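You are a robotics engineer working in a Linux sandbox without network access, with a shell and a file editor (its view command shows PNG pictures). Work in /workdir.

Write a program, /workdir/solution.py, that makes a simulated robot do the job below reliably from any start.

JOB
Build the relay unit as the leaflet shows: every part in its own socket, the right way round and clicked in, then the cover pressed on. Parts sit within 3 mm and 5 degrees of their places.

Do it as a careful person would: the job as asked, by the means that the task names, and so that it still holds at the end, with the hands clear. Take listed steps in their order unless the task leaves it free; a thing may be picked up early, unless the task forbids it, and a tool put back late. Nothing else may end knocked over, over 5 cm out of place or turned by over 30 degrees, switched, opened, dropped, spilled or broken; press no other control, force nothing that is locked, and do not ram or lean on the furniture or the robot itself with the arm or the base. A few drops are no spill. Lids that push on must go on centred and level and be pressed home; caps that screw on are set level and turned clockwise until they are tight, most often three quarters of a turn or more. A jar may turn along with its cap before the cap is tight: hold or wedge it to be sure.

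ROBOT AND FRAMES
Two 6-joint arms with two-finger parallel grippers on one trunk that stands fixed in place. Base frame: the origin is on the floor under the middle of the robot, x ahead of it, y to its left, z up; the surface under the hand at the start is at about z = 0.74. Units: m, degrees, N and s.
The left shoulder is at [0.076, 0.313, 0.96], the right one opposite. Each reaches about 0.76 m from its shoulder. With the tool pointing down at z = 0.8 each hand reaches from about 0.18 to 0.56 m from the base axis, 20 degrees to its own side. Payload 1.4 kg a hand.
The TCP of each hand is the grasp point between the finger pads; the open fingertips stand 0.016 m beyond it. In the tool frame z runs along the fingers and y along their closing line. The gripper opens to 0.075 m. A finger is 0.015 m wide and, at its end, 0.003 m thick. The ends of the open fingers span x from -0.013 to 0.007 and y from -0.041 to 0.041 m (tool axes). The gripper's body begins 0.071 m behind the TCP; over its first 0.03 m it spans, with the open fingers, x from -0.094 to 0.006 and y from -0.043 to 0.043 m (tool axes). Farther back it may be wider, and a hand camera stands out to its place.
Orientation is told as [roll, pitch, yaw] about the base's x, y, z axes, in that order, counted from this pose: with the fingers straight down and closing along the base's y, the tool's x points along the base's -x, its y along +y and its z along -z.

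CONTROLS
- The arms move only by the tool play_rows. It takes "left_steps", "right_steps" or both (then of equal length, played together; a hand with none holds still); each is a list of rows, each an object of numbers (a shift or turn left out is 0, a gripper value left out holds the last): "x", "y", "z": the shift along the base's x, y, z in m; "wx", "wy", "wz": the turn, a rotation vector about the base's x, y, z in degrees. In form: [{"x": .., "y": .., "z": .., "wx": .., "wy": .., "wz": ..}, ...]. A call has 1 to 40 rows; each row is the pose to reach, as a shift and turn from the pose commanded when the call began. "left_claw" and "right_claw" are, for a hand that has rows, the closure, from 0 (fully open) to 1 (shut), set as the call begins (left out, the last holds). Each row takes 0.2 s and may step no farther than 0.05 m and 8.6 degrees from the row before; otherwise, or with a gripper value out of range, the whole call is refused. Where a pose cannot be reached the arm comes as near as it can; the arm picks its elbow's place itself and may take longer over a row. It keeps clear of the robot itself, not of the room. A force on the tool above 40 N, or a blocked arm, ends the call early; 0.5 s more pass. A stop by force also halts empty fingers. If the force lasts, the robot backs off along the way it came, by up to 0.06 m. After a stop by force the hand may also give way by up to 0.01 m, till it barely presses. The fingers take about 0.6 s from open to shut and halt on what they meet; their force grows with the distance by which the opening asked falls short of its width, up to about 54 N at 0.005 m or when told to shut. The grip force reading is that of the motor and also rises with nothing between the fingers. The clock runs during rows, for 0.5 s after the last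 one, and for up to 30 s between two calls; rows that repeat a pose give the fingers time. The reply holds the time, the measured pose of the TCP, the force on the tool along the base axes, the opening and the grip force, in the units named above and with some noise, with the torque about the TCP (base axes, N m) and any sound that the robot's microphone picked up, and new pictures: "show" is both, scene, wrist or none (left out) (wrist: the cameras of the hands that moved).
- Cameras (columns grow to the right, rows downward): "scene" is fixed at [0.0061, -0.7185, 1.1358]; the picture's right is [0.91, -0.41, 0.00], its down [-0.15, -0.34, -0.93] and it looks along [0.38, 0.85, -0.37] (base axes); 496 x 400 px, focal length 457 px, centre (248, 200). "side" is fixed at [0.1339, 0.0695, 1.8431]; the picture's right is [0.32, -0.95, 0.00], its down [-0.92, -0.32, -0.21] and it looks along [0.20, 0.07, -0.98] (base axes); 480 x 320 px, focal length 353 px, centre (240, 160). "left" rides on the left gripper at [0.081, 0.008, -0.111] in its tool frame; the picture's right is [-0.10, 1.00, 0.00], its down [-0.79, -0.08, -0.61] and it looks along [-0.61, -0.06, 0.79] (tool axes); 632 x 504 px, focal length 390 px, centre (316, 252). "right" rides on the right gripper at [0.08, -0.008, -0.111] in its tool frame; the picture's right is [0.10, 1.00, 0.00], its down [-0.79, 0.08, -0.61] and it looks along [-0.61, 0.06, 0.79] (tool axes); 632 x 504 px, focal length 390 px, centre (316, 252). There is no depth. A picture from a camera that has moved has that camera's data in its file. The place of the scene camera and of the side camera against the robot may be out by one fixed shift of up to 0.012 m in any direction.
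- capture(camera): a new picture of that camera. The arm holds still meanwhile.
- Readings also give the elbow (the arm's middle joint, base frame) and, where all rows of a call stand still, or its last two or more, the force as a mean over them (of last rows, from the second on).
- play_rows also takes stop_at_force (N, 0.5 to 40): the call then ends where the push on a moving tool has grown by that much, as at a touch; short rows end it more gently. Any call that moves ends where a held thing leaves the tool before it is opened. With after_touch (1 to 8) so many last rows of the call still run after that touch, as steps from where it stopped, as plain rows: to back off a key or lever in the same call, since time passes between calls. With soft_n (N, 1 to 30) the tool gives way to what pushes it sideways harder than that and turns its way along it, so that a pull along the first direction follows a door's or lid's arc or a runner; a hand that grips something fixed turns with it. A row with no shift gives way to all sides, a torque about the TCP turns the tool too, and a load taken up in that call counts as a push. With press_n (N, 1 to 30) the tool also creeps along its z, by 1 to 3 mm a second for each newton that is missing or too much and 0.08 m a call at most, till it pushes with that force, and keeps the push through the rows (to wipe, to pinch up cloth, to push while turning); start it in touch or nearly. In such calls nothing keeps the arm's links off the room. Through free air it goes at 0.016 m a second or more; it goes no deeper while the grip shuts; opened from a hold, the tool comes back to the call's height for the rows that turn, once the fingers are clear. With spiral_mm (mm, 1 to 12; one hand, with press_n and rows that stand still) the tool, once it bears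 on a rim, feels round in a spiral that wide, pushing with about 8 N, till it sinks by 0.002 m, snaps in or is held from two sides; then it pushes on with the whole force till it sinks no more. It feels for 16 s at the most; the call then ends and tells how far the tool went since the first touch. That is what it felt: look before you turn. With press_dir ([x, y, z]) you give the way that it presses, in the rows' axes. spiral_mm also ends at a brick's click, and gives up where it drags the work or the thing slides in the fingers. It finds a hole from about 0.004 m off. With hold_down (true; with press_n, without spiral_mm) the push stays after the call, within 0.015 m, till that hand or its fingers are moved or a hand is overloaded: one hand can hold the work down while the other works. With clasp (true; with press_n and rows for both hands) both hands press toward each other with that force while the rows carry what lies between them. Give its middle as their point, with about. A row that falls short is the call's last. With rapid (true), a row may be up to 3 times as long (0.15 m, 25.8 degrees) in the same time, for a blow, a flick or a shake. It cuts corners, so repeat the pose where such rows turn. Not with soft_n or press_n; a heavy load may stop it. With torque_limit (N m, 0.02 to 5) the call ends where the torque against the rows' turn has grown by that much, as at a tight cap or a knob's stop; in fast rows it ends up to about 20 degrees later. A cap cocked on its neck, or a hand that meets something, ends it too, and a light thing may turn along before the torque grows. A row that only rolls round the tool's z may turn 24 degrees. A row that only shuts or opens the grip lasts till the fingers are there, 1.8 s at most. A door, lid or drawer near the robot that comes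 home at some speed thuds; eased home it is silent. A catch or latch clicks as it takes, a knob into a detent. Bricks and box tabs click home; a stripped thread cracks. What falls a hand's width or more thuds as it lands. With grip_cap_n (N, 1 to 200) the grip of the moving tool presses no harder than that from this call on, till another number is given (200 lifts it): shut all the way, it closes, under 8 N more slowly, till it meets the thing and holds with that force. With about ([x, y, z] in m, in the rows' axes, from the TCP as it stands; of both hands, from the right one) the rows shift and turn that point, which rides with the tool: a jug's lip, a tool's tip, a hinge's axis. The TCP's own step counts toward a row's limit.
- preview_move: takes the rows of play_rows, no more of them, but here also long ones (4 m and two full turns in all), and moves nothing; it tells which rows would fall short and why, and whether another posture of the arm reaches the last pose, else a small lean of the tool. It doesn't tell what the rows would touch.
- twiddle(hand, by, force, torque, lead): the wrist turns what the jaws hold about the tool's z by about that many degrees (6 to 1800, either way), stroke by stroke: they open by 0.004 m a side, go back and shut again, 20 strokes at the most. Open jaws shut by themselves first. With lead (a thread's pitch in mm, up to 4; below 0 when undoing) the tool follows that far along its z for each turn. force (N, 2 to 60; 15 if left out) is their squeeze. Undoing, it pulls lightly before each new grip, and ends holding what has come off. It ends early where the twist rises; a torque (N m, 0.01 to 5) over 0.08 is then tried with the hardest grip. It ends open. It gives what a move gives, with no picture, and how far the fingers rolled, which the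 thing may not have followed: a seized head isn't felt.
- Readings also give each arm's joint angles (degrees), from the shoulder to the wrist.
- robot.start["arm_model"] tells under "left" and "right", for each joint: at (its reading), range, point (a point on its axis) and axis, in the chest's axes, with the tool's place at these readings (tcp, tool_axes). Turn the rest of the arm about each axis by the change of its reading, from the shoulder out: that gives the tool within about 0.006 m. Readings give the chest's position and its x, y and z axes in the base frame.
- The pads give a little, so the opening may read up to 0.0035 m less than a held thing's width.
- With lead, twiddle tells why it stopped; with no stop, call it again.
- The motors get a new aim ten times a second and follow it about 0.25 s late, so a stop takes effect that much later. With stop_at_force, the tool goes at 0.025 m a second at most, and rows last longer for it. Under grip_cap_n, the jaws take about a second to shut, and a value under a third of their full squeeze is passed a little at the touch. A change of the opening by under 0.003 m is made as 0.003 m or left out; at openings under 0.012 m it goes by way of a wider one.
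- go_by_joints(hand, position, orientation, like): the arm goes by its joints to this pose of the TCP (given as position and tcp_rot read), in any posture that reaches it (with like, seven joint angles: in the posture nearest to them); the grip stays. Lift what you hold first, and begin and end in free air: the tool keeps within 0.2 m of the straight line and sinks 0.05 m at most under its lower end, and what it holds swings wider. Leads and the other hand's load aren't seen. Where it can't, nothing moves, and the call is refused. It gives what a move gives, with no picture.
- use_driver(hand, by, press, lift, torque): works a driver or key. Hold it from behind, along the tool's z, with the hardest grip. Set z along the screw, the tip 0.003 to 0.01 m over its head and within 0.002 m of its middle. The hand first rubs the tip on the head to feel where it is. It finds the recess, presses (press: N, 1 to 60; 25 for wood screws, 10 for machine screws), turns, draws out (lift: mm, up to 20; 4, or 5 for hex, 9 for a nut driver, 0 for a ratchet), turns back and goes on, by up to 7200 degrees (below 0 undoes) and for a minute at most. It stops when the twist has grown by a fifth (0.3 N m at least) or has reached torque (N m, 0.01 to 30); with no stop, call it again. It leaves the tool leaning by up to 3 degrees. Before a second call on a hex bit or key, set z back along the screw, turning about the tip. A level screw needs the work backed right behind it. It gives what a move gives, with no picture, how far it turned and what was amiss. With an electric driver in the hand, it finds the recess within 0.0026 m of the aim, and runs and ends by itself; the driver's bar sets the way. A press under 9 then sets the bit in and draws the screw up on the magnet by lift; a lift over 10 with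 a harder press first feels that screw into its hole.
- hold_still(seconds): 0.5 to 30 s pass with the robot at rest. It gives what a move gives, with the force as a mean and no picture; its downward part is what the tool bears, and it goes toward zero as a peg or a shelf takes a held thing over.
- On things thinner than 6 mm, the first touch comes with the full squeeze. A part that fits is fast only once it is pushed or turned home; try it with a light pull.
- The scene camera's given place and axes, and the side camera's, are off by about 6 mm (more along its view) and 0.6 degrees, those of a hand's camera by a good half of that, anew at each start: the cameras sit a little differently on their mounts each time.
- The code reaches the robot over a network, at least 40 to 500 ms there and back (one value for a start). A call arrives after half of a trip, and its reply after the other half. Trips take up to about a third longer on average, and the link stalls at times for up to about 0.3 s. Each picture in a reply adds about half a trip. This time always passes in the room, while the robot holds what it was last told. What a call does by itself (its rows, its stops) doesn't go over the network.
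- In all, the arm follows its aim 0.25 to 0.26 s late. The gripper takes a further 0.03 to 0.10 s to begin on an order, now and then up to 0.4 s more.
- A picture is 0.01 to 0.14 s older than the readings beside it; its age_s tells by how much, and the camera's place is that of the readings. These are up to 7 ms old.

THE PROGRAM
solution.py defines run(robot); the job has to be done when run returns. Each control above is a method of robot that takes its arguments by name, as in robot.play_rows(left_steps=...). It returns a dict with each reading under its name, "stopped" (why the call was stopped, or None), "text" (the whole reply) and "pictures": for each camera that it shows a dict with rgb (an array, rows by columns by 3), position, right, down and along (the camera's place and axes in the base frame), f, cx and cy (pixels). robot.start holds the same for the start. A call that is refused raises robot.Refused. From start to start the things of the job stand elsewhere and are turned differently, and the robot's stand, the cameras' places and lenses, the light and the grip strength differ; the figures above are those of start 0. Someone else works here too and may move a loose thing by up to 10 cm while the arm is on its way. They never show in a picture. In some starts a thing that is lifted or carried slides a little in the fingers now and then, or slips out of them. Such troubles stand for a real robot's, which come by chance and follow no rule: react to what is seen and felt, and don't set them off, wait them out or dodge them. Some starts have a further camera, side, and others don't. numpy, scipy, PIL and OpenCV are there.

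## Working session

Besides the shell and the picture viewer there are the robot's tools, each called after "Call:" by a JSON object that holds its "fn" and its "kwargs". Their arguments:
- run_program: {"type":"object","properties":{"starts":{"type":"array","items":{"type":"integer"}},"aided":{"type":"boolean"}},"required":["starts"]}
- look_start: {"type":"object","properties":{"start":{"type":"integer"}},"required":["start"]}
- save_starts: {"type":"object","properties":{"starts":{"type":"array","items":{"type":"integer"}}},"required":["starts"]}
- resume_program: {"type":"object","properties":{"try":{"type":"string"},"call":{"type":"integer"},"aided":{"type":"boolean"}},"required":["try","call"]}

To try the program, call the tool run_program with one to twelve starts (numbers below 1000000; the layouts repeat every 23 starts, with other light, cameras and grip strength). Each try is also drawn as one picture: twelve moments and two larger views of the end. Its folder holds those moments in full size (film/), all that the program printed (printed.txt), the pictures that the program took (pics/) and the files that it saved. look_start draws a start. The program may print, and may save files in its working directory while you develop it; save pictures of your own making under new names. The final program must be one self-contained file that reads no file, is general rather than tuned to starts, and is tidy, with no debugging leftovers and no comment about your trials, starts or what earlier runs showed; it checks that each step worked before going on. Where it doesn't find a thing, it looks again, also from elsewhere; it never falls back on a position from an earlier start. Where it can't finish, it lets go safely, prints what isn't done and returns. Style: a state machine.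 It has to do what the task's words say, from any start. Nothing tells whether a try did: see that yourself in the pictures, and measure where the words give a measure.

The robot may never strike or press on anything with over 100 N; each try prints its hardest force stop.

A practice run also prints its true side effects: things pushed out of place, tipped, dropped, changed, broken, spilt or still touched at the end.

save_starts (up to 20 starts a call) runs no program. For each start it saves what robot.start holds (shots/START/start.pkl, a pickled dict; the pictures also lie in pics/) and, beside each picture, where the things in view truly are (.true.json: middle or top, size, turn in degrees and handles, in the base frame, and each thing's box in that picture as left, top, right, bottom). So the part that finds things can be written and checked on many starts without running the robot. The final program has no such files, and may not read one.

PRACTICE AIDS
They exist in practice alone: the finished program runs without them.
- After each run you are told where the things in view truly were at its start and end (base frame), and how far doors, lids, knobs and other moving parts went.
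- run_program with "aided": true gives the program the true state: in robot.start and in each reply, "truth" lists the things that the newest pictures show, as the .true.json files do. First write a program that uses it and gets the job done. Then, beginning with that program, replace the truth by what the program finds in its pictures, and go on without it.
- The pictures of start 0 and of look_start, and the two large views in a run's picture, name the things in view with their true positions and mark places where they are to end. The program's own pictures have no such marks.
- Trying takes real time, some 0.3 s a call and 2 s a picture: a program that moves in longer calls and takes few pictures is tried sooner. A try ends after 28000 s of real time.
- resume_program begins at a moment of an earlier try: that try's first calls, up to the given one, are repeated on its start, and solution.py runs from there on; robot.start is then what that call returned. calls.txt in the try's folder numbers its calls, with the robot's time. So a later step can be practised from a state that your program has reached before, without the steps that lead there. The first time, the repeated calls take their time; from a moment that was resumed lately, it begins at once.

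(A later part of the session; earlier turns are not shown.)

View /workdir/runs/016_start1/film.png

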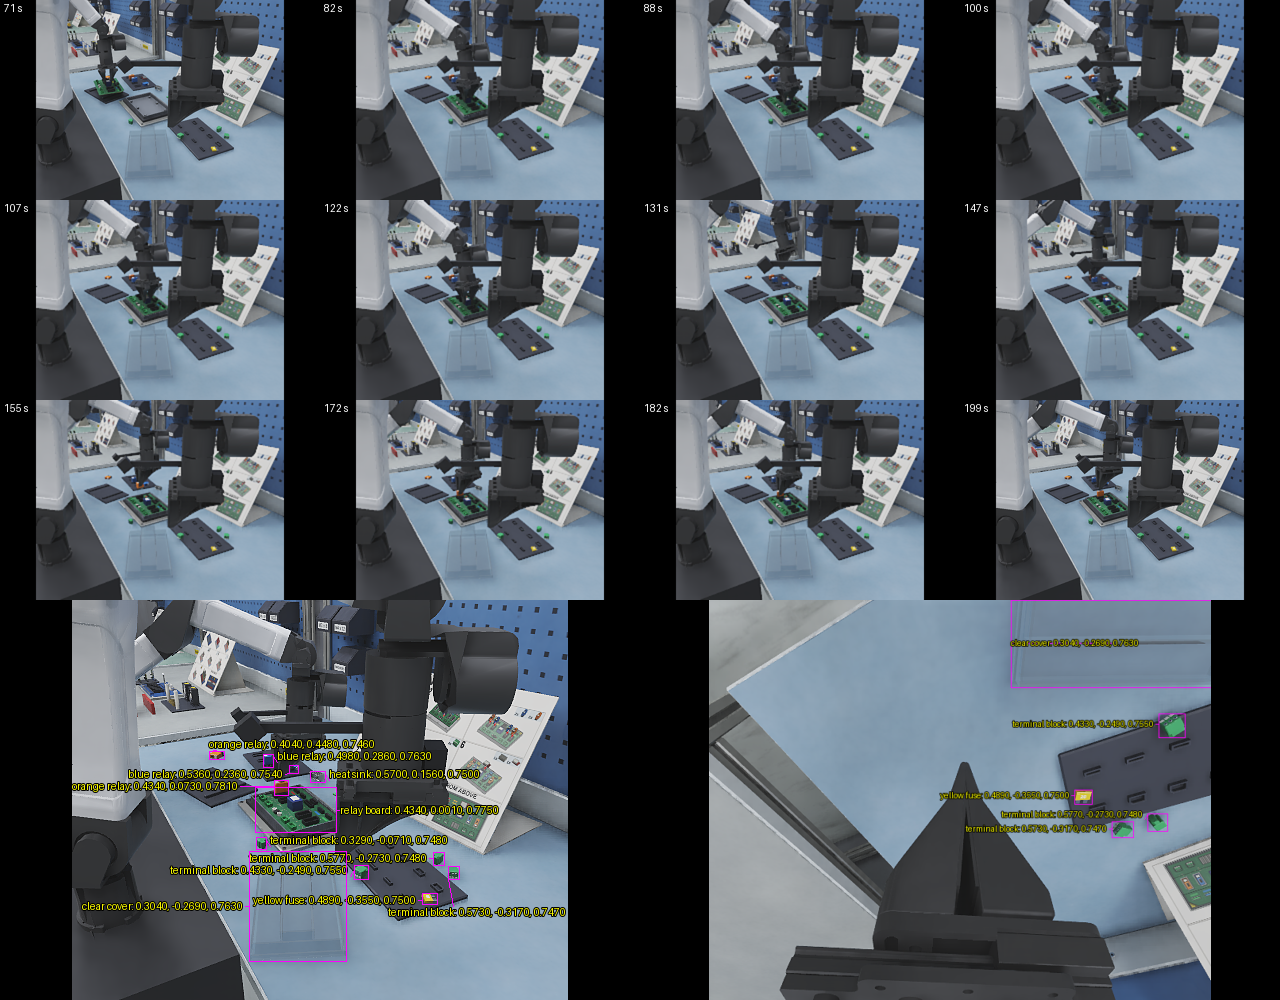

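```bash
cd /workdir; wc -l src/*.py dev/*.py
```

```text
   114 src/a_base.py
   151 src/b_shape.py
   238 src/c_models.py
   267 src/d_fit.py
   151 src/e_arm.py
   132 src/f_bench.py
   178 src/g_parts.py
   274 src/h_scene.py
   188 src/i_reach.py
   262 src/j_plan.py
   140 src/k_rig.py
   309 src/l_job.py
    31 dev/ck.py
    22 dev/crops.py
    11 dev/cv0.py
    23 dev/cv1.py
    23 dev/devrun.py
    95 dev/dl.py
    23 dev/k0.py
    20 dev/kin.py
     8 dev/lg.py
    99 dev/mfit.py
    22 dev/off.py
    23 dev/ortho.py
    41 dev/parts.py
   100 dev/pm.py
    14 dev/pv.py
     7 dev/t1.py
     9 dev/t10.py
    12 dev/t11.py
     9 dev/t12.py
    18 dev/t13.py
    16 dev/t14.py
    35 dev/t17.py
    26 dev/t18.py
    22 dev/t19.py
    37 dev/t2.py
    19 dev/t20.py
    27 dev/t21.py
    15 dev/t22.py
     9 dev/t23.py
    14 dev/t24.py
     8 dev/t25.py
    34 dev/t26.py
    17 dev/t27.py
    11 dev/t28.py
     9 dev/t29.py
    10 dev/t3.py
    11 dev/t4.py
    16 dev/t5.py
    17 dev/t6.py
    11 dev/t7.py
    26 dev/t8.py
    17 dev/t9.py
    26 dev/tr.py
    25 dev/trays.py
  3472 total
```

```bash
cd /workdir; cat src/k_rig.py src/l_job.py
```

```text
from j_plan import *

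# ----------------------------------------------------------------------------- the robot's controls


class Trouble(Exception):
    """A move or a check did not go as it should."""


def camera_pose(picture):
    along = unit(picture["along"])
    right = unit(np.cross(picture["down"], along))
    return frame(np.c_[right, np.cross(along, right), along], 1000 * np.array(picture["position"]))


class Rig:
    """Moves the arms to true poses and takes pictures."""

    def __init__(self, robot, scene):
        self.robot, self.scene = robot, scene
        self.arms = {name: Arm(name, scene.calibration) for name in SIDE}
        self.clicks = 0
        self.note(robot.start)
        for arm in self.arms.values():
            arm.aim = arm.reading
            self.find_mount(arm, robot.start["pictures"][arm.name])

    def other(self, arm):
        return self.arms[OTHER[arm.name]]

    def note(self, reply):
        for name, arm in self.arms.items():
            roll, pitch, yaw = reply[name + "_tcp_rot"]
            turned = spin(2, yaw) @ spin(1, pitch) @ spin(0, roll) @ spin(1, 180)
            arm.reading = shift(*1000 * np.array(reply[name + "_position"])) @ turned
            arm.opening = 1000 * reply[name + "_opening"]
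            arm.force = np.array(reply[name + "_contact_force"])
            if arm.held:
                arm.held.pose = arm.tool @ inverse(arm.grasp.pose)

    @staticmethod
    def find_mount(arm, picture):
        """Find where the camera truly sits, from its view of the open fingers."""
        arm.nominal_mount = nominal = inverse(camera_pose(picture)) @ arm.reading
        view = View(picture, np.eye(4))
        view.blockers = [(PALM, nominal)]
        fits = [fit_pose(fingers_shape(OPEN), nominal @ shift(x, y), [view], (14, 7, 3, 2), nominal, stiffness(3, 0.3), blind=0)
                for x, y in itertools.product((-3, 0, 3), repeat=2)]
        arm.mount = max(fits, key=lambda fit: fit.quality).pose

    def look(self, arm):
        picture = self.robot.capture(camera=arm.name)["pictures"][arm.name]
        arm.reading = camera_pose(picture) @ arm.nominal_mount
        view = View(picture, None)
        view.hand, view.mount, view.joints = arm.name, arm.mount, joints_for(arm.name, arm.reading)
        view.blockers = [(fingers_shape(round(2 * arm.opening) / 2), arm.mount), (PALM, arm.mount)]
        self.scene.place_views([view])
        view.number = self.robot.n  # dev
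        if balance(view):
            arm.gain = view.gain
        view.gain = arm.gain
        return view

    def play(self, arm, aims, **options):
        """Play one row for each pose, given as a reading."""
        rows = []
        for aim in aims:
            step = np.r_[(aim[:3, 3] - arm.aim[:3, 3]) / 1000, np.degrees(turn_of(aim[:3, :3] @ arm.aim[:3, :3].T))]
            rows.append(dict(zip(("x", "y", "z", "wx", "wy", "wz"), step.tolist())))
        try:
            reply = self.robot.play_rows(**{arm.name + "_steps": rows}, **options)
        except self.robot.Refused as refusal:
            raise Trouble(f"a move was refused: {refusal}") from refusal
        self.note(reply)
        self.clicks += "click" in reply["text"]
        arm.aim = arm.reading if reply["stopped"] else aims[-1]
        return reply

    def follow(self, arm, poses, free=True):
        """Move through true poses. If it ends in free air, what it falls short by is made up for in the next move."""
        aims = [self.scene.calibration.reading_for(arm.name, pose) for pose in poses]
        aims.append(aims[-1])
        for first in range(0, len(aims), 24):
            stopped = self.play(arm, aims[first:first + 24])["stopped"]
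            if stopped:
                raise Trouble(f"the {arm.name} arm was stopped: {stopped}")
        if free:
            arm.aim = blend(arm.aim, arm.reading, 0.6)

    def line(self, arm, goal, mm=12.0, free=True):
        """Move straight to a pose, by so many mm a row."""
        start = arm.tool
        distance, degrees = apart(start, goal)
        count = math.ceil(max(distance / mm, degrees / 4, 1))
        self.follow(arm, [blend(start, goal, (i + 1) / count) for i in range(count)], free)

    def lean(self, arm, point, newtons):
        """Push down at a point where the hand bears on something: the joints are springs, so aim beyond it."""
        joints = joints_for(arm.name, arm.reading)
        levers = (step_map(shift(*carry(inverse(arm.tool), point))) @ jacobian(links(arm.name, joints)))[:3] / 1000
        goal = joints + np.degrees(np.degrees(-newtons * arm.tool[2, :3] @ levers) / JOINT_STIFFNESS)
        start = joints_for(arm.name, arm.aim)
        distance, degrees = apart(arm.aim, links(arm.name, goal)[-1])
        count = math.ceil(max(distance / 12, degrees / 2.5, 2))
        shares = np.minimum(1, np.arange(1, count + 3) / count)[:, None]
        return self.play(arm, list(links(arm.name, start + shares * (goal - start))[-1]))["stopped"]

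    def set_opening(self, arm, opening):
        self.play(arm, [arm.aim], **{arm.name + "_claw": float(1 - opening / OPEN)})

    def solids(self, arm):
        return FURNITURE + self.scene.solids([arm.held])

    def travel(self, arm, goal):
        """Go to a pose through free air; the other arm makes way if it has nothing in hand."""
        other, solids = self.other(arm), self.solids(arm)
        if not other.held and apart(other.tool, other.home)[0] > 30 and not np.allclose(goal, arm.home):
            self.travel(other, other.home)
        start = arm.tool
        raised = [shift(z=height) @ pose for height in (40, 90) for pose in (start, goal)]
        middle = shift(270, SIDE[arm.name] * 180, TABLE + 200) @ spin(2, SIDE[arm.name] * -30) @ spin(1, 180)
        detours = ([], raised[:2], raised[2:], [middle], [arm.home], [raised[0], arm.home, raised[1]])
        for wanted, stops in itertools.product((22, 10), detours):
            poses = [start, *stops, goal]
            legs = list(itertools.takewhile(bool, (arm.way(a, b, solids, other, wanted) for a, b in zip(poses, poses[1:]))))
            if len(legs) > len(stops):
                return self.follow(arm, sum(legs, []))
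        raise Trouble(f"the {arm.name} arm found no free way")

    def view_of(self, point, distance, earlier=()):
        """Look at a point with the free hand that sees it best."""
        options = []
        for arm in self.arms.values():
            if not arm.held:
                poses, costs = arm.viewpoints(point, distance, self.solids(arm), earlier)
                options += [(costs[i], arm.name, poses[i]) for i in np.argsort(costs)[:3] if np.isfinite(costs[i])]
        for _, name, pose in sorted(options, key=lambda option: option[0]):
            self.travel(self.arms[name], pose)
            return self.look(self.arms[name])
        raise Trouble("no hand can see the spot")
from k_rig import *

# ----------------------------------------------------------------------------- the job

BOARD_SEAT, COVER_SEAT = shift(z=23.0), shift(z=22.0)
# Direction from the shoulder, reach, height over the bench and outward lean of the hand for each survey picture.
SURVEY = [(25, 260, 220, 0), (-5, 260, 220, 0), (-45, 260, 220, 0), (-30, 420, 190, 8), (-5, 420, 190, 8),
          (15, 420, 190, 8), (10, 260, 220, 0)]


class Step:
    """One line of the leaflet: a kind of thing and its seat, in the frame of the nest or of the board."""

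    def __init__(self, kind, place):
        self.kind, self.place = kind, place
        self.thing, self.tries = None, 0


def leaflet_steps():
    return ([Step(BOARD, BOARD_SEAT)]
            + [Step(RELAYS[colour], shift(x, 0)) for colour, x in zip(RELAY_COLOURS, COLUMNS)]
            + [Step(FUSES[colour], shift(x, 39)) for colour, x in zip(FUSE_COLOURS, COLUMNS)]
            + [Step(BLOCK, shift(x, -42.05)) for x in COLUMNS]
            + [Step(SINK, shift(0, -41)), Step(RADIO, shift(0, 39)), Step(COVER, COVER_SEAT)])


def squared(kind, grip, pose):
    """The tool's pose in a thing's frame, turned and shifted so that the pads lie on the faces of a grip."""
    axis, solid = kind.grips[grip]
    touch = carry(pose, (0, 0, 10))
    closing = np.eye(3)[axis] * np.sign(pose[axis, 1])
    centred = np.where(np.arange(3) == axis, (solid.low + solid.high) / 2, touch)
    fingers = unit(pose[:3, 2] - closing * (pose[:3, 2] @ closing))
    return frame(np.c_[np.cross(closing, fingers), closing, fingers], centred - 10 * fingers)


def single_grasp(kind, grip, pose):
    return Grasps(kind, pose[None], np.array([grip]))[0]


class Job:
    """A state machine: each state is a method that returns the next one."""

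    def __init__(self, robot):
        self.scene = Scene()
        self.rig = Rig(robot, self.scene)
        self.arms = self.rig.arms
        self.steps = leaflet_steps()
        self.step = self.thing = self.plan = None

    # ---- helpers

    @property
    def base(self):
        """The thing that takes the present step's part."""
        return self.steps[0].thing if self.step.kind.small else self.scene.fixtures["nest"]

    @property
    def seat(self):
        return self.base.pose @ self.step.place

    def planner(self, thing):
        return Planner(self.scene, self.arms, thing, self.seat)

    def close_in(self, arm, goal, locate, stages):
        """Approach a pose by stages of (offset, tolerance); locate finds the pose anew in each picture."""
        for offset, tolerance in stages:
            for _ in range(5):
                self.rig.line(arm, moved(goal, offset))
                goal = locate(self.rig.look(arm))
                miss = carry(goal, TIP) + offset - carry(arm.tool, TIP)
                aside = np.linalg.norm(np.cross(miss, unit(offset)))
                say("close in", round(np.linalg.norm(offset)), miss, apart(goal, arm.tool)[1])  # dev
                if aside < tolerance and apart(goal, arm.tool)[1] < 1.5 * tolerance and np.linalg.norm(miss) < 4 * tolerance:
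                    break
        return goal

    def take(self, arm, grasp):
        """Shut the fingers on the present thing, which lies between them."""
        pose = inverse(self.thing.pose) @ arm.tool
        self.rig.set_opening(arm, 0)
        say("gripped", arm.opening, "of", grasp.width, "off", step_to(grasp.pose, pose) / STEP_UNITS)  # dev
        if not max(grasp.width - 4.5, 0.6) < arm.opening < grasp.width + 3:
            raise Trouble("the fingers did not close on the part as they should")
        arm.held, arm.grasp = self.thing, single_grasp(grasp.kind, grasp.grip, squared(grasp.kind, grasp.grip, pose))
        self.thing.in_hand = True

    def let_go(self, arm, by):
        self.rig.set_opening(arm, arm.grasp.opened(by))
        arm.held.in_hand, arm.held = self.rig.other(arm).held is arm.held, None

    def fit_held(self, arm, view, mm, degrees):
        """Find the held thing between the fingers."""
        kind, grip = arm.held.kind, arm.grasp.grip
        if arm.opening < max(arm.grasp.width - 4.5, 0.6):
            raise Trouble("the part has left the fingers")
        square = squared(kind, grip, arm.grasp.pose)
        to_touch = step_map(square @ shift(z=10))
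        trust = to_touch.T @ stiffness((mm, 0.25, mm), (1.0, degrees, 1.0)) @ to_touch
        prior, best = view.tool @ inverse(square), None
        for x, z, angle in [(0, 0, 0)] + list(itertools.product((0, -4, 4), (0, -4, 4), (0, -12, 12))):
            start = view.tool @ shift(x, 0, z + 10) @ spin(1, angle) @ shift(z=-10) @ inverse(arm.grasp.pose)
            fit = fit_pose(kind.shape, start, [view], (8, 4, 2), prior, trust if best is None else trust / 4)
            if best is None or fit.quality > best.quality + 0.03:
                best = fit
            if best.quality > 0.72:
                break
        trace("held", view, kind.shape, best.pose, best.quality)  # dev
        say("held", best.quality, step_to(arm.grasp.pose, inverse(best.pose) @ view.tool) / STEP_UNITS)  # dev
        if best.quality < 0.55:
            raise Trouble("the held part could not be made out")
        arm.grasp, arm.held.pose = single_grasp(kind, grip, inverse(best.pose) @ view.tool), best.pose

    def fit_thing(self, thing, view, mm, degrees, good=0.7):
        """Find a thing that stands still near its known pose."""
        trust = np.linalg.inv(about_middle(thing.kind, thing.pose, mm, degrees))
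        others = [(other.kind.shape, other.pose) for other in self.scene.everything([thing])
                  if other.kind is not LEAFLET and np.linalg.norm(other.middle - thing.middle) < thing.kind.radius + 30]
        best = None
        for reaches in ((6, 3, 2), (18, 9, 4, 2)):
            fit = fit_pose(thing.kind.shape, thing.pose, [view], reaches, thing.pose, trust, others, blind=len(reaches) - 2)
            best = fit if best is None or fit.quality > best.quality else best
            if best.quality > good:
                break
        trace("thing", view, thing.kind.shape, best.pose, best.quality)  # dev
        say("thing", thing.kind.name, best.quality, step_to(thing.pose, best.pose) / STEP_UNITS)  # dev
        if best.quality < good - 0.15:
            raise Trouble(f"the {thing.kind.name} is not where it was")
        thing.pose = best.pose

    # ---- states

    def survey(self):
        views = []
        for arm in (self.arms["right"], self.arms["left"]):
            self.rig.set_opening(arm, 0)
            for azimuth, reach, height, tilt in SURVEY:
                foot = shift(*shoulder(arm.name)[:2], TABLE + height) @ spin(2, azimuth * SIDE[arm.name])
                self.rig.travel(arm, foot @ shift(reach) @ spin(1, 180 - tilt))
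                views.append(self.rig.look(arm))
        if not all(self.scene.find_nest(views, name) for name in SIDE):
            raise Trouble("the nest was not found")
        self.scene.find_fixtures(views)
        self.scene.find_board(views)
        self.scene.find_cover(views)
        for radius, view in itertools.product((250, 450), sorted(views, key=lambda view: view.pose[2, 3])):
            self.scene.find_parts(view, view.pose[:3, 3], radius, False)
        return self.choose

    def choose(self):
        self.step = next((step for step in self.steps if not step.thing), None)
        if self.step is None:
            return None
        things = [thing for thing in self.scene.things if thing.kind is self.step.kind and not thing.seated]
        if not things:
            raise Trouble(f"no {self.step.kind.name} is in sight")

        def effort(thing):
            self.scene.rest(thing)
            planner = self.planner(thing)
            return planner.plan(planner.picks(thing.pose)).cost

        self.thing = min(things, key=effort) if len(things) > 1 else things[0]
        return self.inspect

    def inspect(self):
        """Look at the chosen thing from near by, until it is clear how it lies."""
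        thing, scene = self.thing, self.scene
        if not thing.kind.small:
            self.fit_thing(thing, self.rig.view_of(thing.middle, 280), 4, 3)
            return self.pick
        view = self.rig.view_of(thing.middle, 170)
        scene.things.remove(thing)
        scene.find_parts(view, thing.middle, 25, True)
        found = [part for part in scene.things if np.linalg.norm(part.middle - thing.middle) < 25 and part.kind is thing.kind]
        scene.refresh(view)
        if not found:
            return self.choose
        self.thing = part = min(found, key=lambda part: np.linalg.norm(part.middle - thing.middle))
        eyes = [view.pose[:3, 3]]
        trace("first", view, part.kind.shape, part.pose, part.lead, part.guesses[0].quality)  # dev
        say("first", part.lead, part.guesses[0].quality, part.pose[2, :3])  # dev
        while len(eyes) < 4 and (part.lead < 200 or part.guesses[0].quality < 0.8):
            view = self.rig.view_of(part.middle, 170, eyes)
            eyes.append(view.pose[:3, 3])
            scene.review(part, view)
            trace("review", view, part.kind.shape, part.pose, part.lead, part.guesses[0].quality)  # dev
            say("review", part.lead, part.guesses[0].quality, part.pose[2, :3])  # dev
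        return self.pick if part.plausible and part.kind is thing.kind else self.choose

    def pick(self):
        thing, rig = self.thing, self.rig
        self.scene.rest(thing)
        planner = self.planner(thing)
        plan = planner.plan(planner.picks(thing.pose))
        if not plan.arm:
            raise Trouble(f"no way to take the {thing.kind.name}")
        arm, grasp = plan.arm, plan.grasp
        goal = thing.pose @ grasp.pose
        back = way_out(goal)
        say("plan", arm.name, plan.state, plan.cost, "tilt", 180 - slant(goal), "grasp", grasp.cost, grasp.width)  # dev

        def locate(view):
            self.fit_thing(thing, view, (2, 2, 1), (1.5, 1.5, 3))
            self.scene.rest(thing)
            return thing.pose @ grasp.pose

        rig.set_opening(arm, planner.pick_costs(arm, thing.pose, grasp[None])[1][0])
        rig.travel(arm, moved(goal, 40 * back))
        goal = self.close_in(arm, locate(rig.look(arm)), locate, [((14 if thing.kind.small else 28) * back, 1.0)])
        low = gripper_points(goal[None], arm.opening)[0, :, 2].min() - carry(thing.pose, thing.kind.skin)[:, 2].min()
        touch_down = 2.5 * (low < 1.5)
        for _ in range(3):
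            rig.line(arm, shift(z=-touch_down) @ goal, 5, not touch_down)
            say("down", carry(arm.tool, TIP) - carry(goal, TIP), touch_down)  # dev
            if np.linalg.norm(carry(arm.tool, TIP) - carry(goal, TIP)) < 1.5:
                break
        self.take(arm, grasp)
        rig.line(arm, moved(arm.tool, 35 * back), 7)
        return self.hold

    def hold(self):
        """See how the thing sits in the fingers, and decide what to do with it."""
        arm = next(arm for arm in self.arms.values() if arm.held)
        self.fit_held(arm, self.rig.look(arm), 2.0, 6.0)
        self.plan = self.planner(self.thing).plan([(arm, arm.grasp[None], np.zeros(1))])
        say("plan", arm.name, self.plan.state, self.plan.cost)  # dev
        if not self.plan.arm:
            raise Trouble(f"no way on with the {self.thing.kind.name}")
        return {"insert": self.insert, "hand over": self.hand_over, "set down": self.set_down}[self.plan.state]

    def hand_over(self):
        thing, rig, plan = self.thing, self.rig, self.plan
        giver, taker = plan.arm, rig.other(plan.arm)
        rig.travel(giver, plan.pose @ giver.grasp.pose)
        self.fit_held(giver, rig.look(giver), 1.0, 3.0)
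        both = Shape().add(thing.kind.shape).add(fingers_shape(round(2 * giver.opening) / 2), giver.grasp.pose).done()
        seen = Thing(Kind(thing.kind.name, both, thing.kind.solids), thing.pose)

        def locate(view):
            trust = np.linalg.inv(about_middle(thing.kind, seen.pose, 2.0, 0.7))
            fit = fit_pose(both, seen.pose, [view], (12, 6, 3, 2), seen.pose, trust)
            trace("meet", view, both, fit.pose, fit.quality)  # dev
            say("meet", fit.quality, step_to(seen.pose, fit.pose) / STEP_UNITS)  # dev
            if fit.quality < 0.55:
                raise Trouble("the offered part could not be made out")
            seen.pose = fit.pose
            return seen.pose @ plan.taker.pose

        goal = thing.pose @ plan.taker.pose
        back = -goal[:3, 2]
        rig.set_opening(taker, plan.taker.opened(9))
        rig.travel(taker, moved(goal, 60 * back))
        goal = self.close_in(taker, locate(rig.look(taker)), locate, [(28 * back, 1.5), (14 * back, 0.8), (0.01 * back, 0.8)])
        thing.pose = seen.pose
        self.take(taker, plan.taker)
        self.let_go(giver, 8)
        rig.line(giver, giver.tool @ shift(z=-50), 8)
        rig.travel(giver, giver.home)
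        return self.hold

    def set_down(self):
        thing, rig, plan, arm = self.thing, self.rig, self.plan, self.plan.arm
        back = way_out(plan.pose @ arm.grasp.pose)
        rig.travel(arm, moved(plan.pose @ arm.grasp.pose, 30 * UP))
        self.fit_held(arm, rig.look(arm), 1.0, 3.0)
        rig.line(arm, moved(plan.pose @ arm.grasp.pose, -2.5 * UP), 5, False)
        self.let_go(arm, 14)
        rig.line(arm, moved(arm.tool, 35 * back), 7)
        return self.inspect

    def insert(self):
        thing, rig, arm, kind = self.thing, self.rig, self.plan.arm, self.thing.kind
        twin = inverse(self.seat) @ self.plan.pose

        def locate(view):
            self.fit_held(arm, view, 0.7, 2.0)
            self.fit_thing(self.base, view, 2.0, 0.5)
            return self.seat @ twin @ arm.grasp.pose

        def height():
            return carry(inverse(self.seat), thing.pose[:3, 3])[2]

        rig.travel(arm, moved(self.seat @ twin @ arm.grasp.pose, (kind.depth + 30) * UP))
        goal = locate(rig.look(arm))
        for _ in range(4):
            goal = self.close_in(arm, goal, locate, [((kind.depth + 4) * UP, 0.5)])
            rig.line(arm, moved(goal, -3 * UP), 3, False)
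            locate(rig.look(arm))
            say("lowered", step_to(self.seat @ twin, thing.pose) / STEP_UNITS, arm.force, rig.clicks)  # dev
            if height() < kind.depth - 2.5:
                break
        else:
            raise Trouble(f"the {kind.name} did not find its seat")
        clicks = rig.clicks
        for newtons in (5, 10, 16, 23, 30):
            rig.lean(arm, thing.pose[:3, 3], newtons)
            say("leant", newtons, height(), arm.force, rig.clicks, rig.robot.extra())  # dev
            if rig.clicks > clicks:
                break
        rig.lean(arm, thing.pose[:3, 3], 0)
        self.let_go(arm, 6)
        rig.line(arm, moved(arm.tool, 35 * UP), 7)
        view = rig.look(arm)
        self.fit_thing(self.base, view, 2.0, 0.5)
        self.fit_thing(thing, view, 2.0, 2.0)
        say("seated", step_to(self.seat @ twin, thing.pose) / STEP_UNITS)  # dev
        thing.seated, self.step.thing = True, thing
        return self.choose
```

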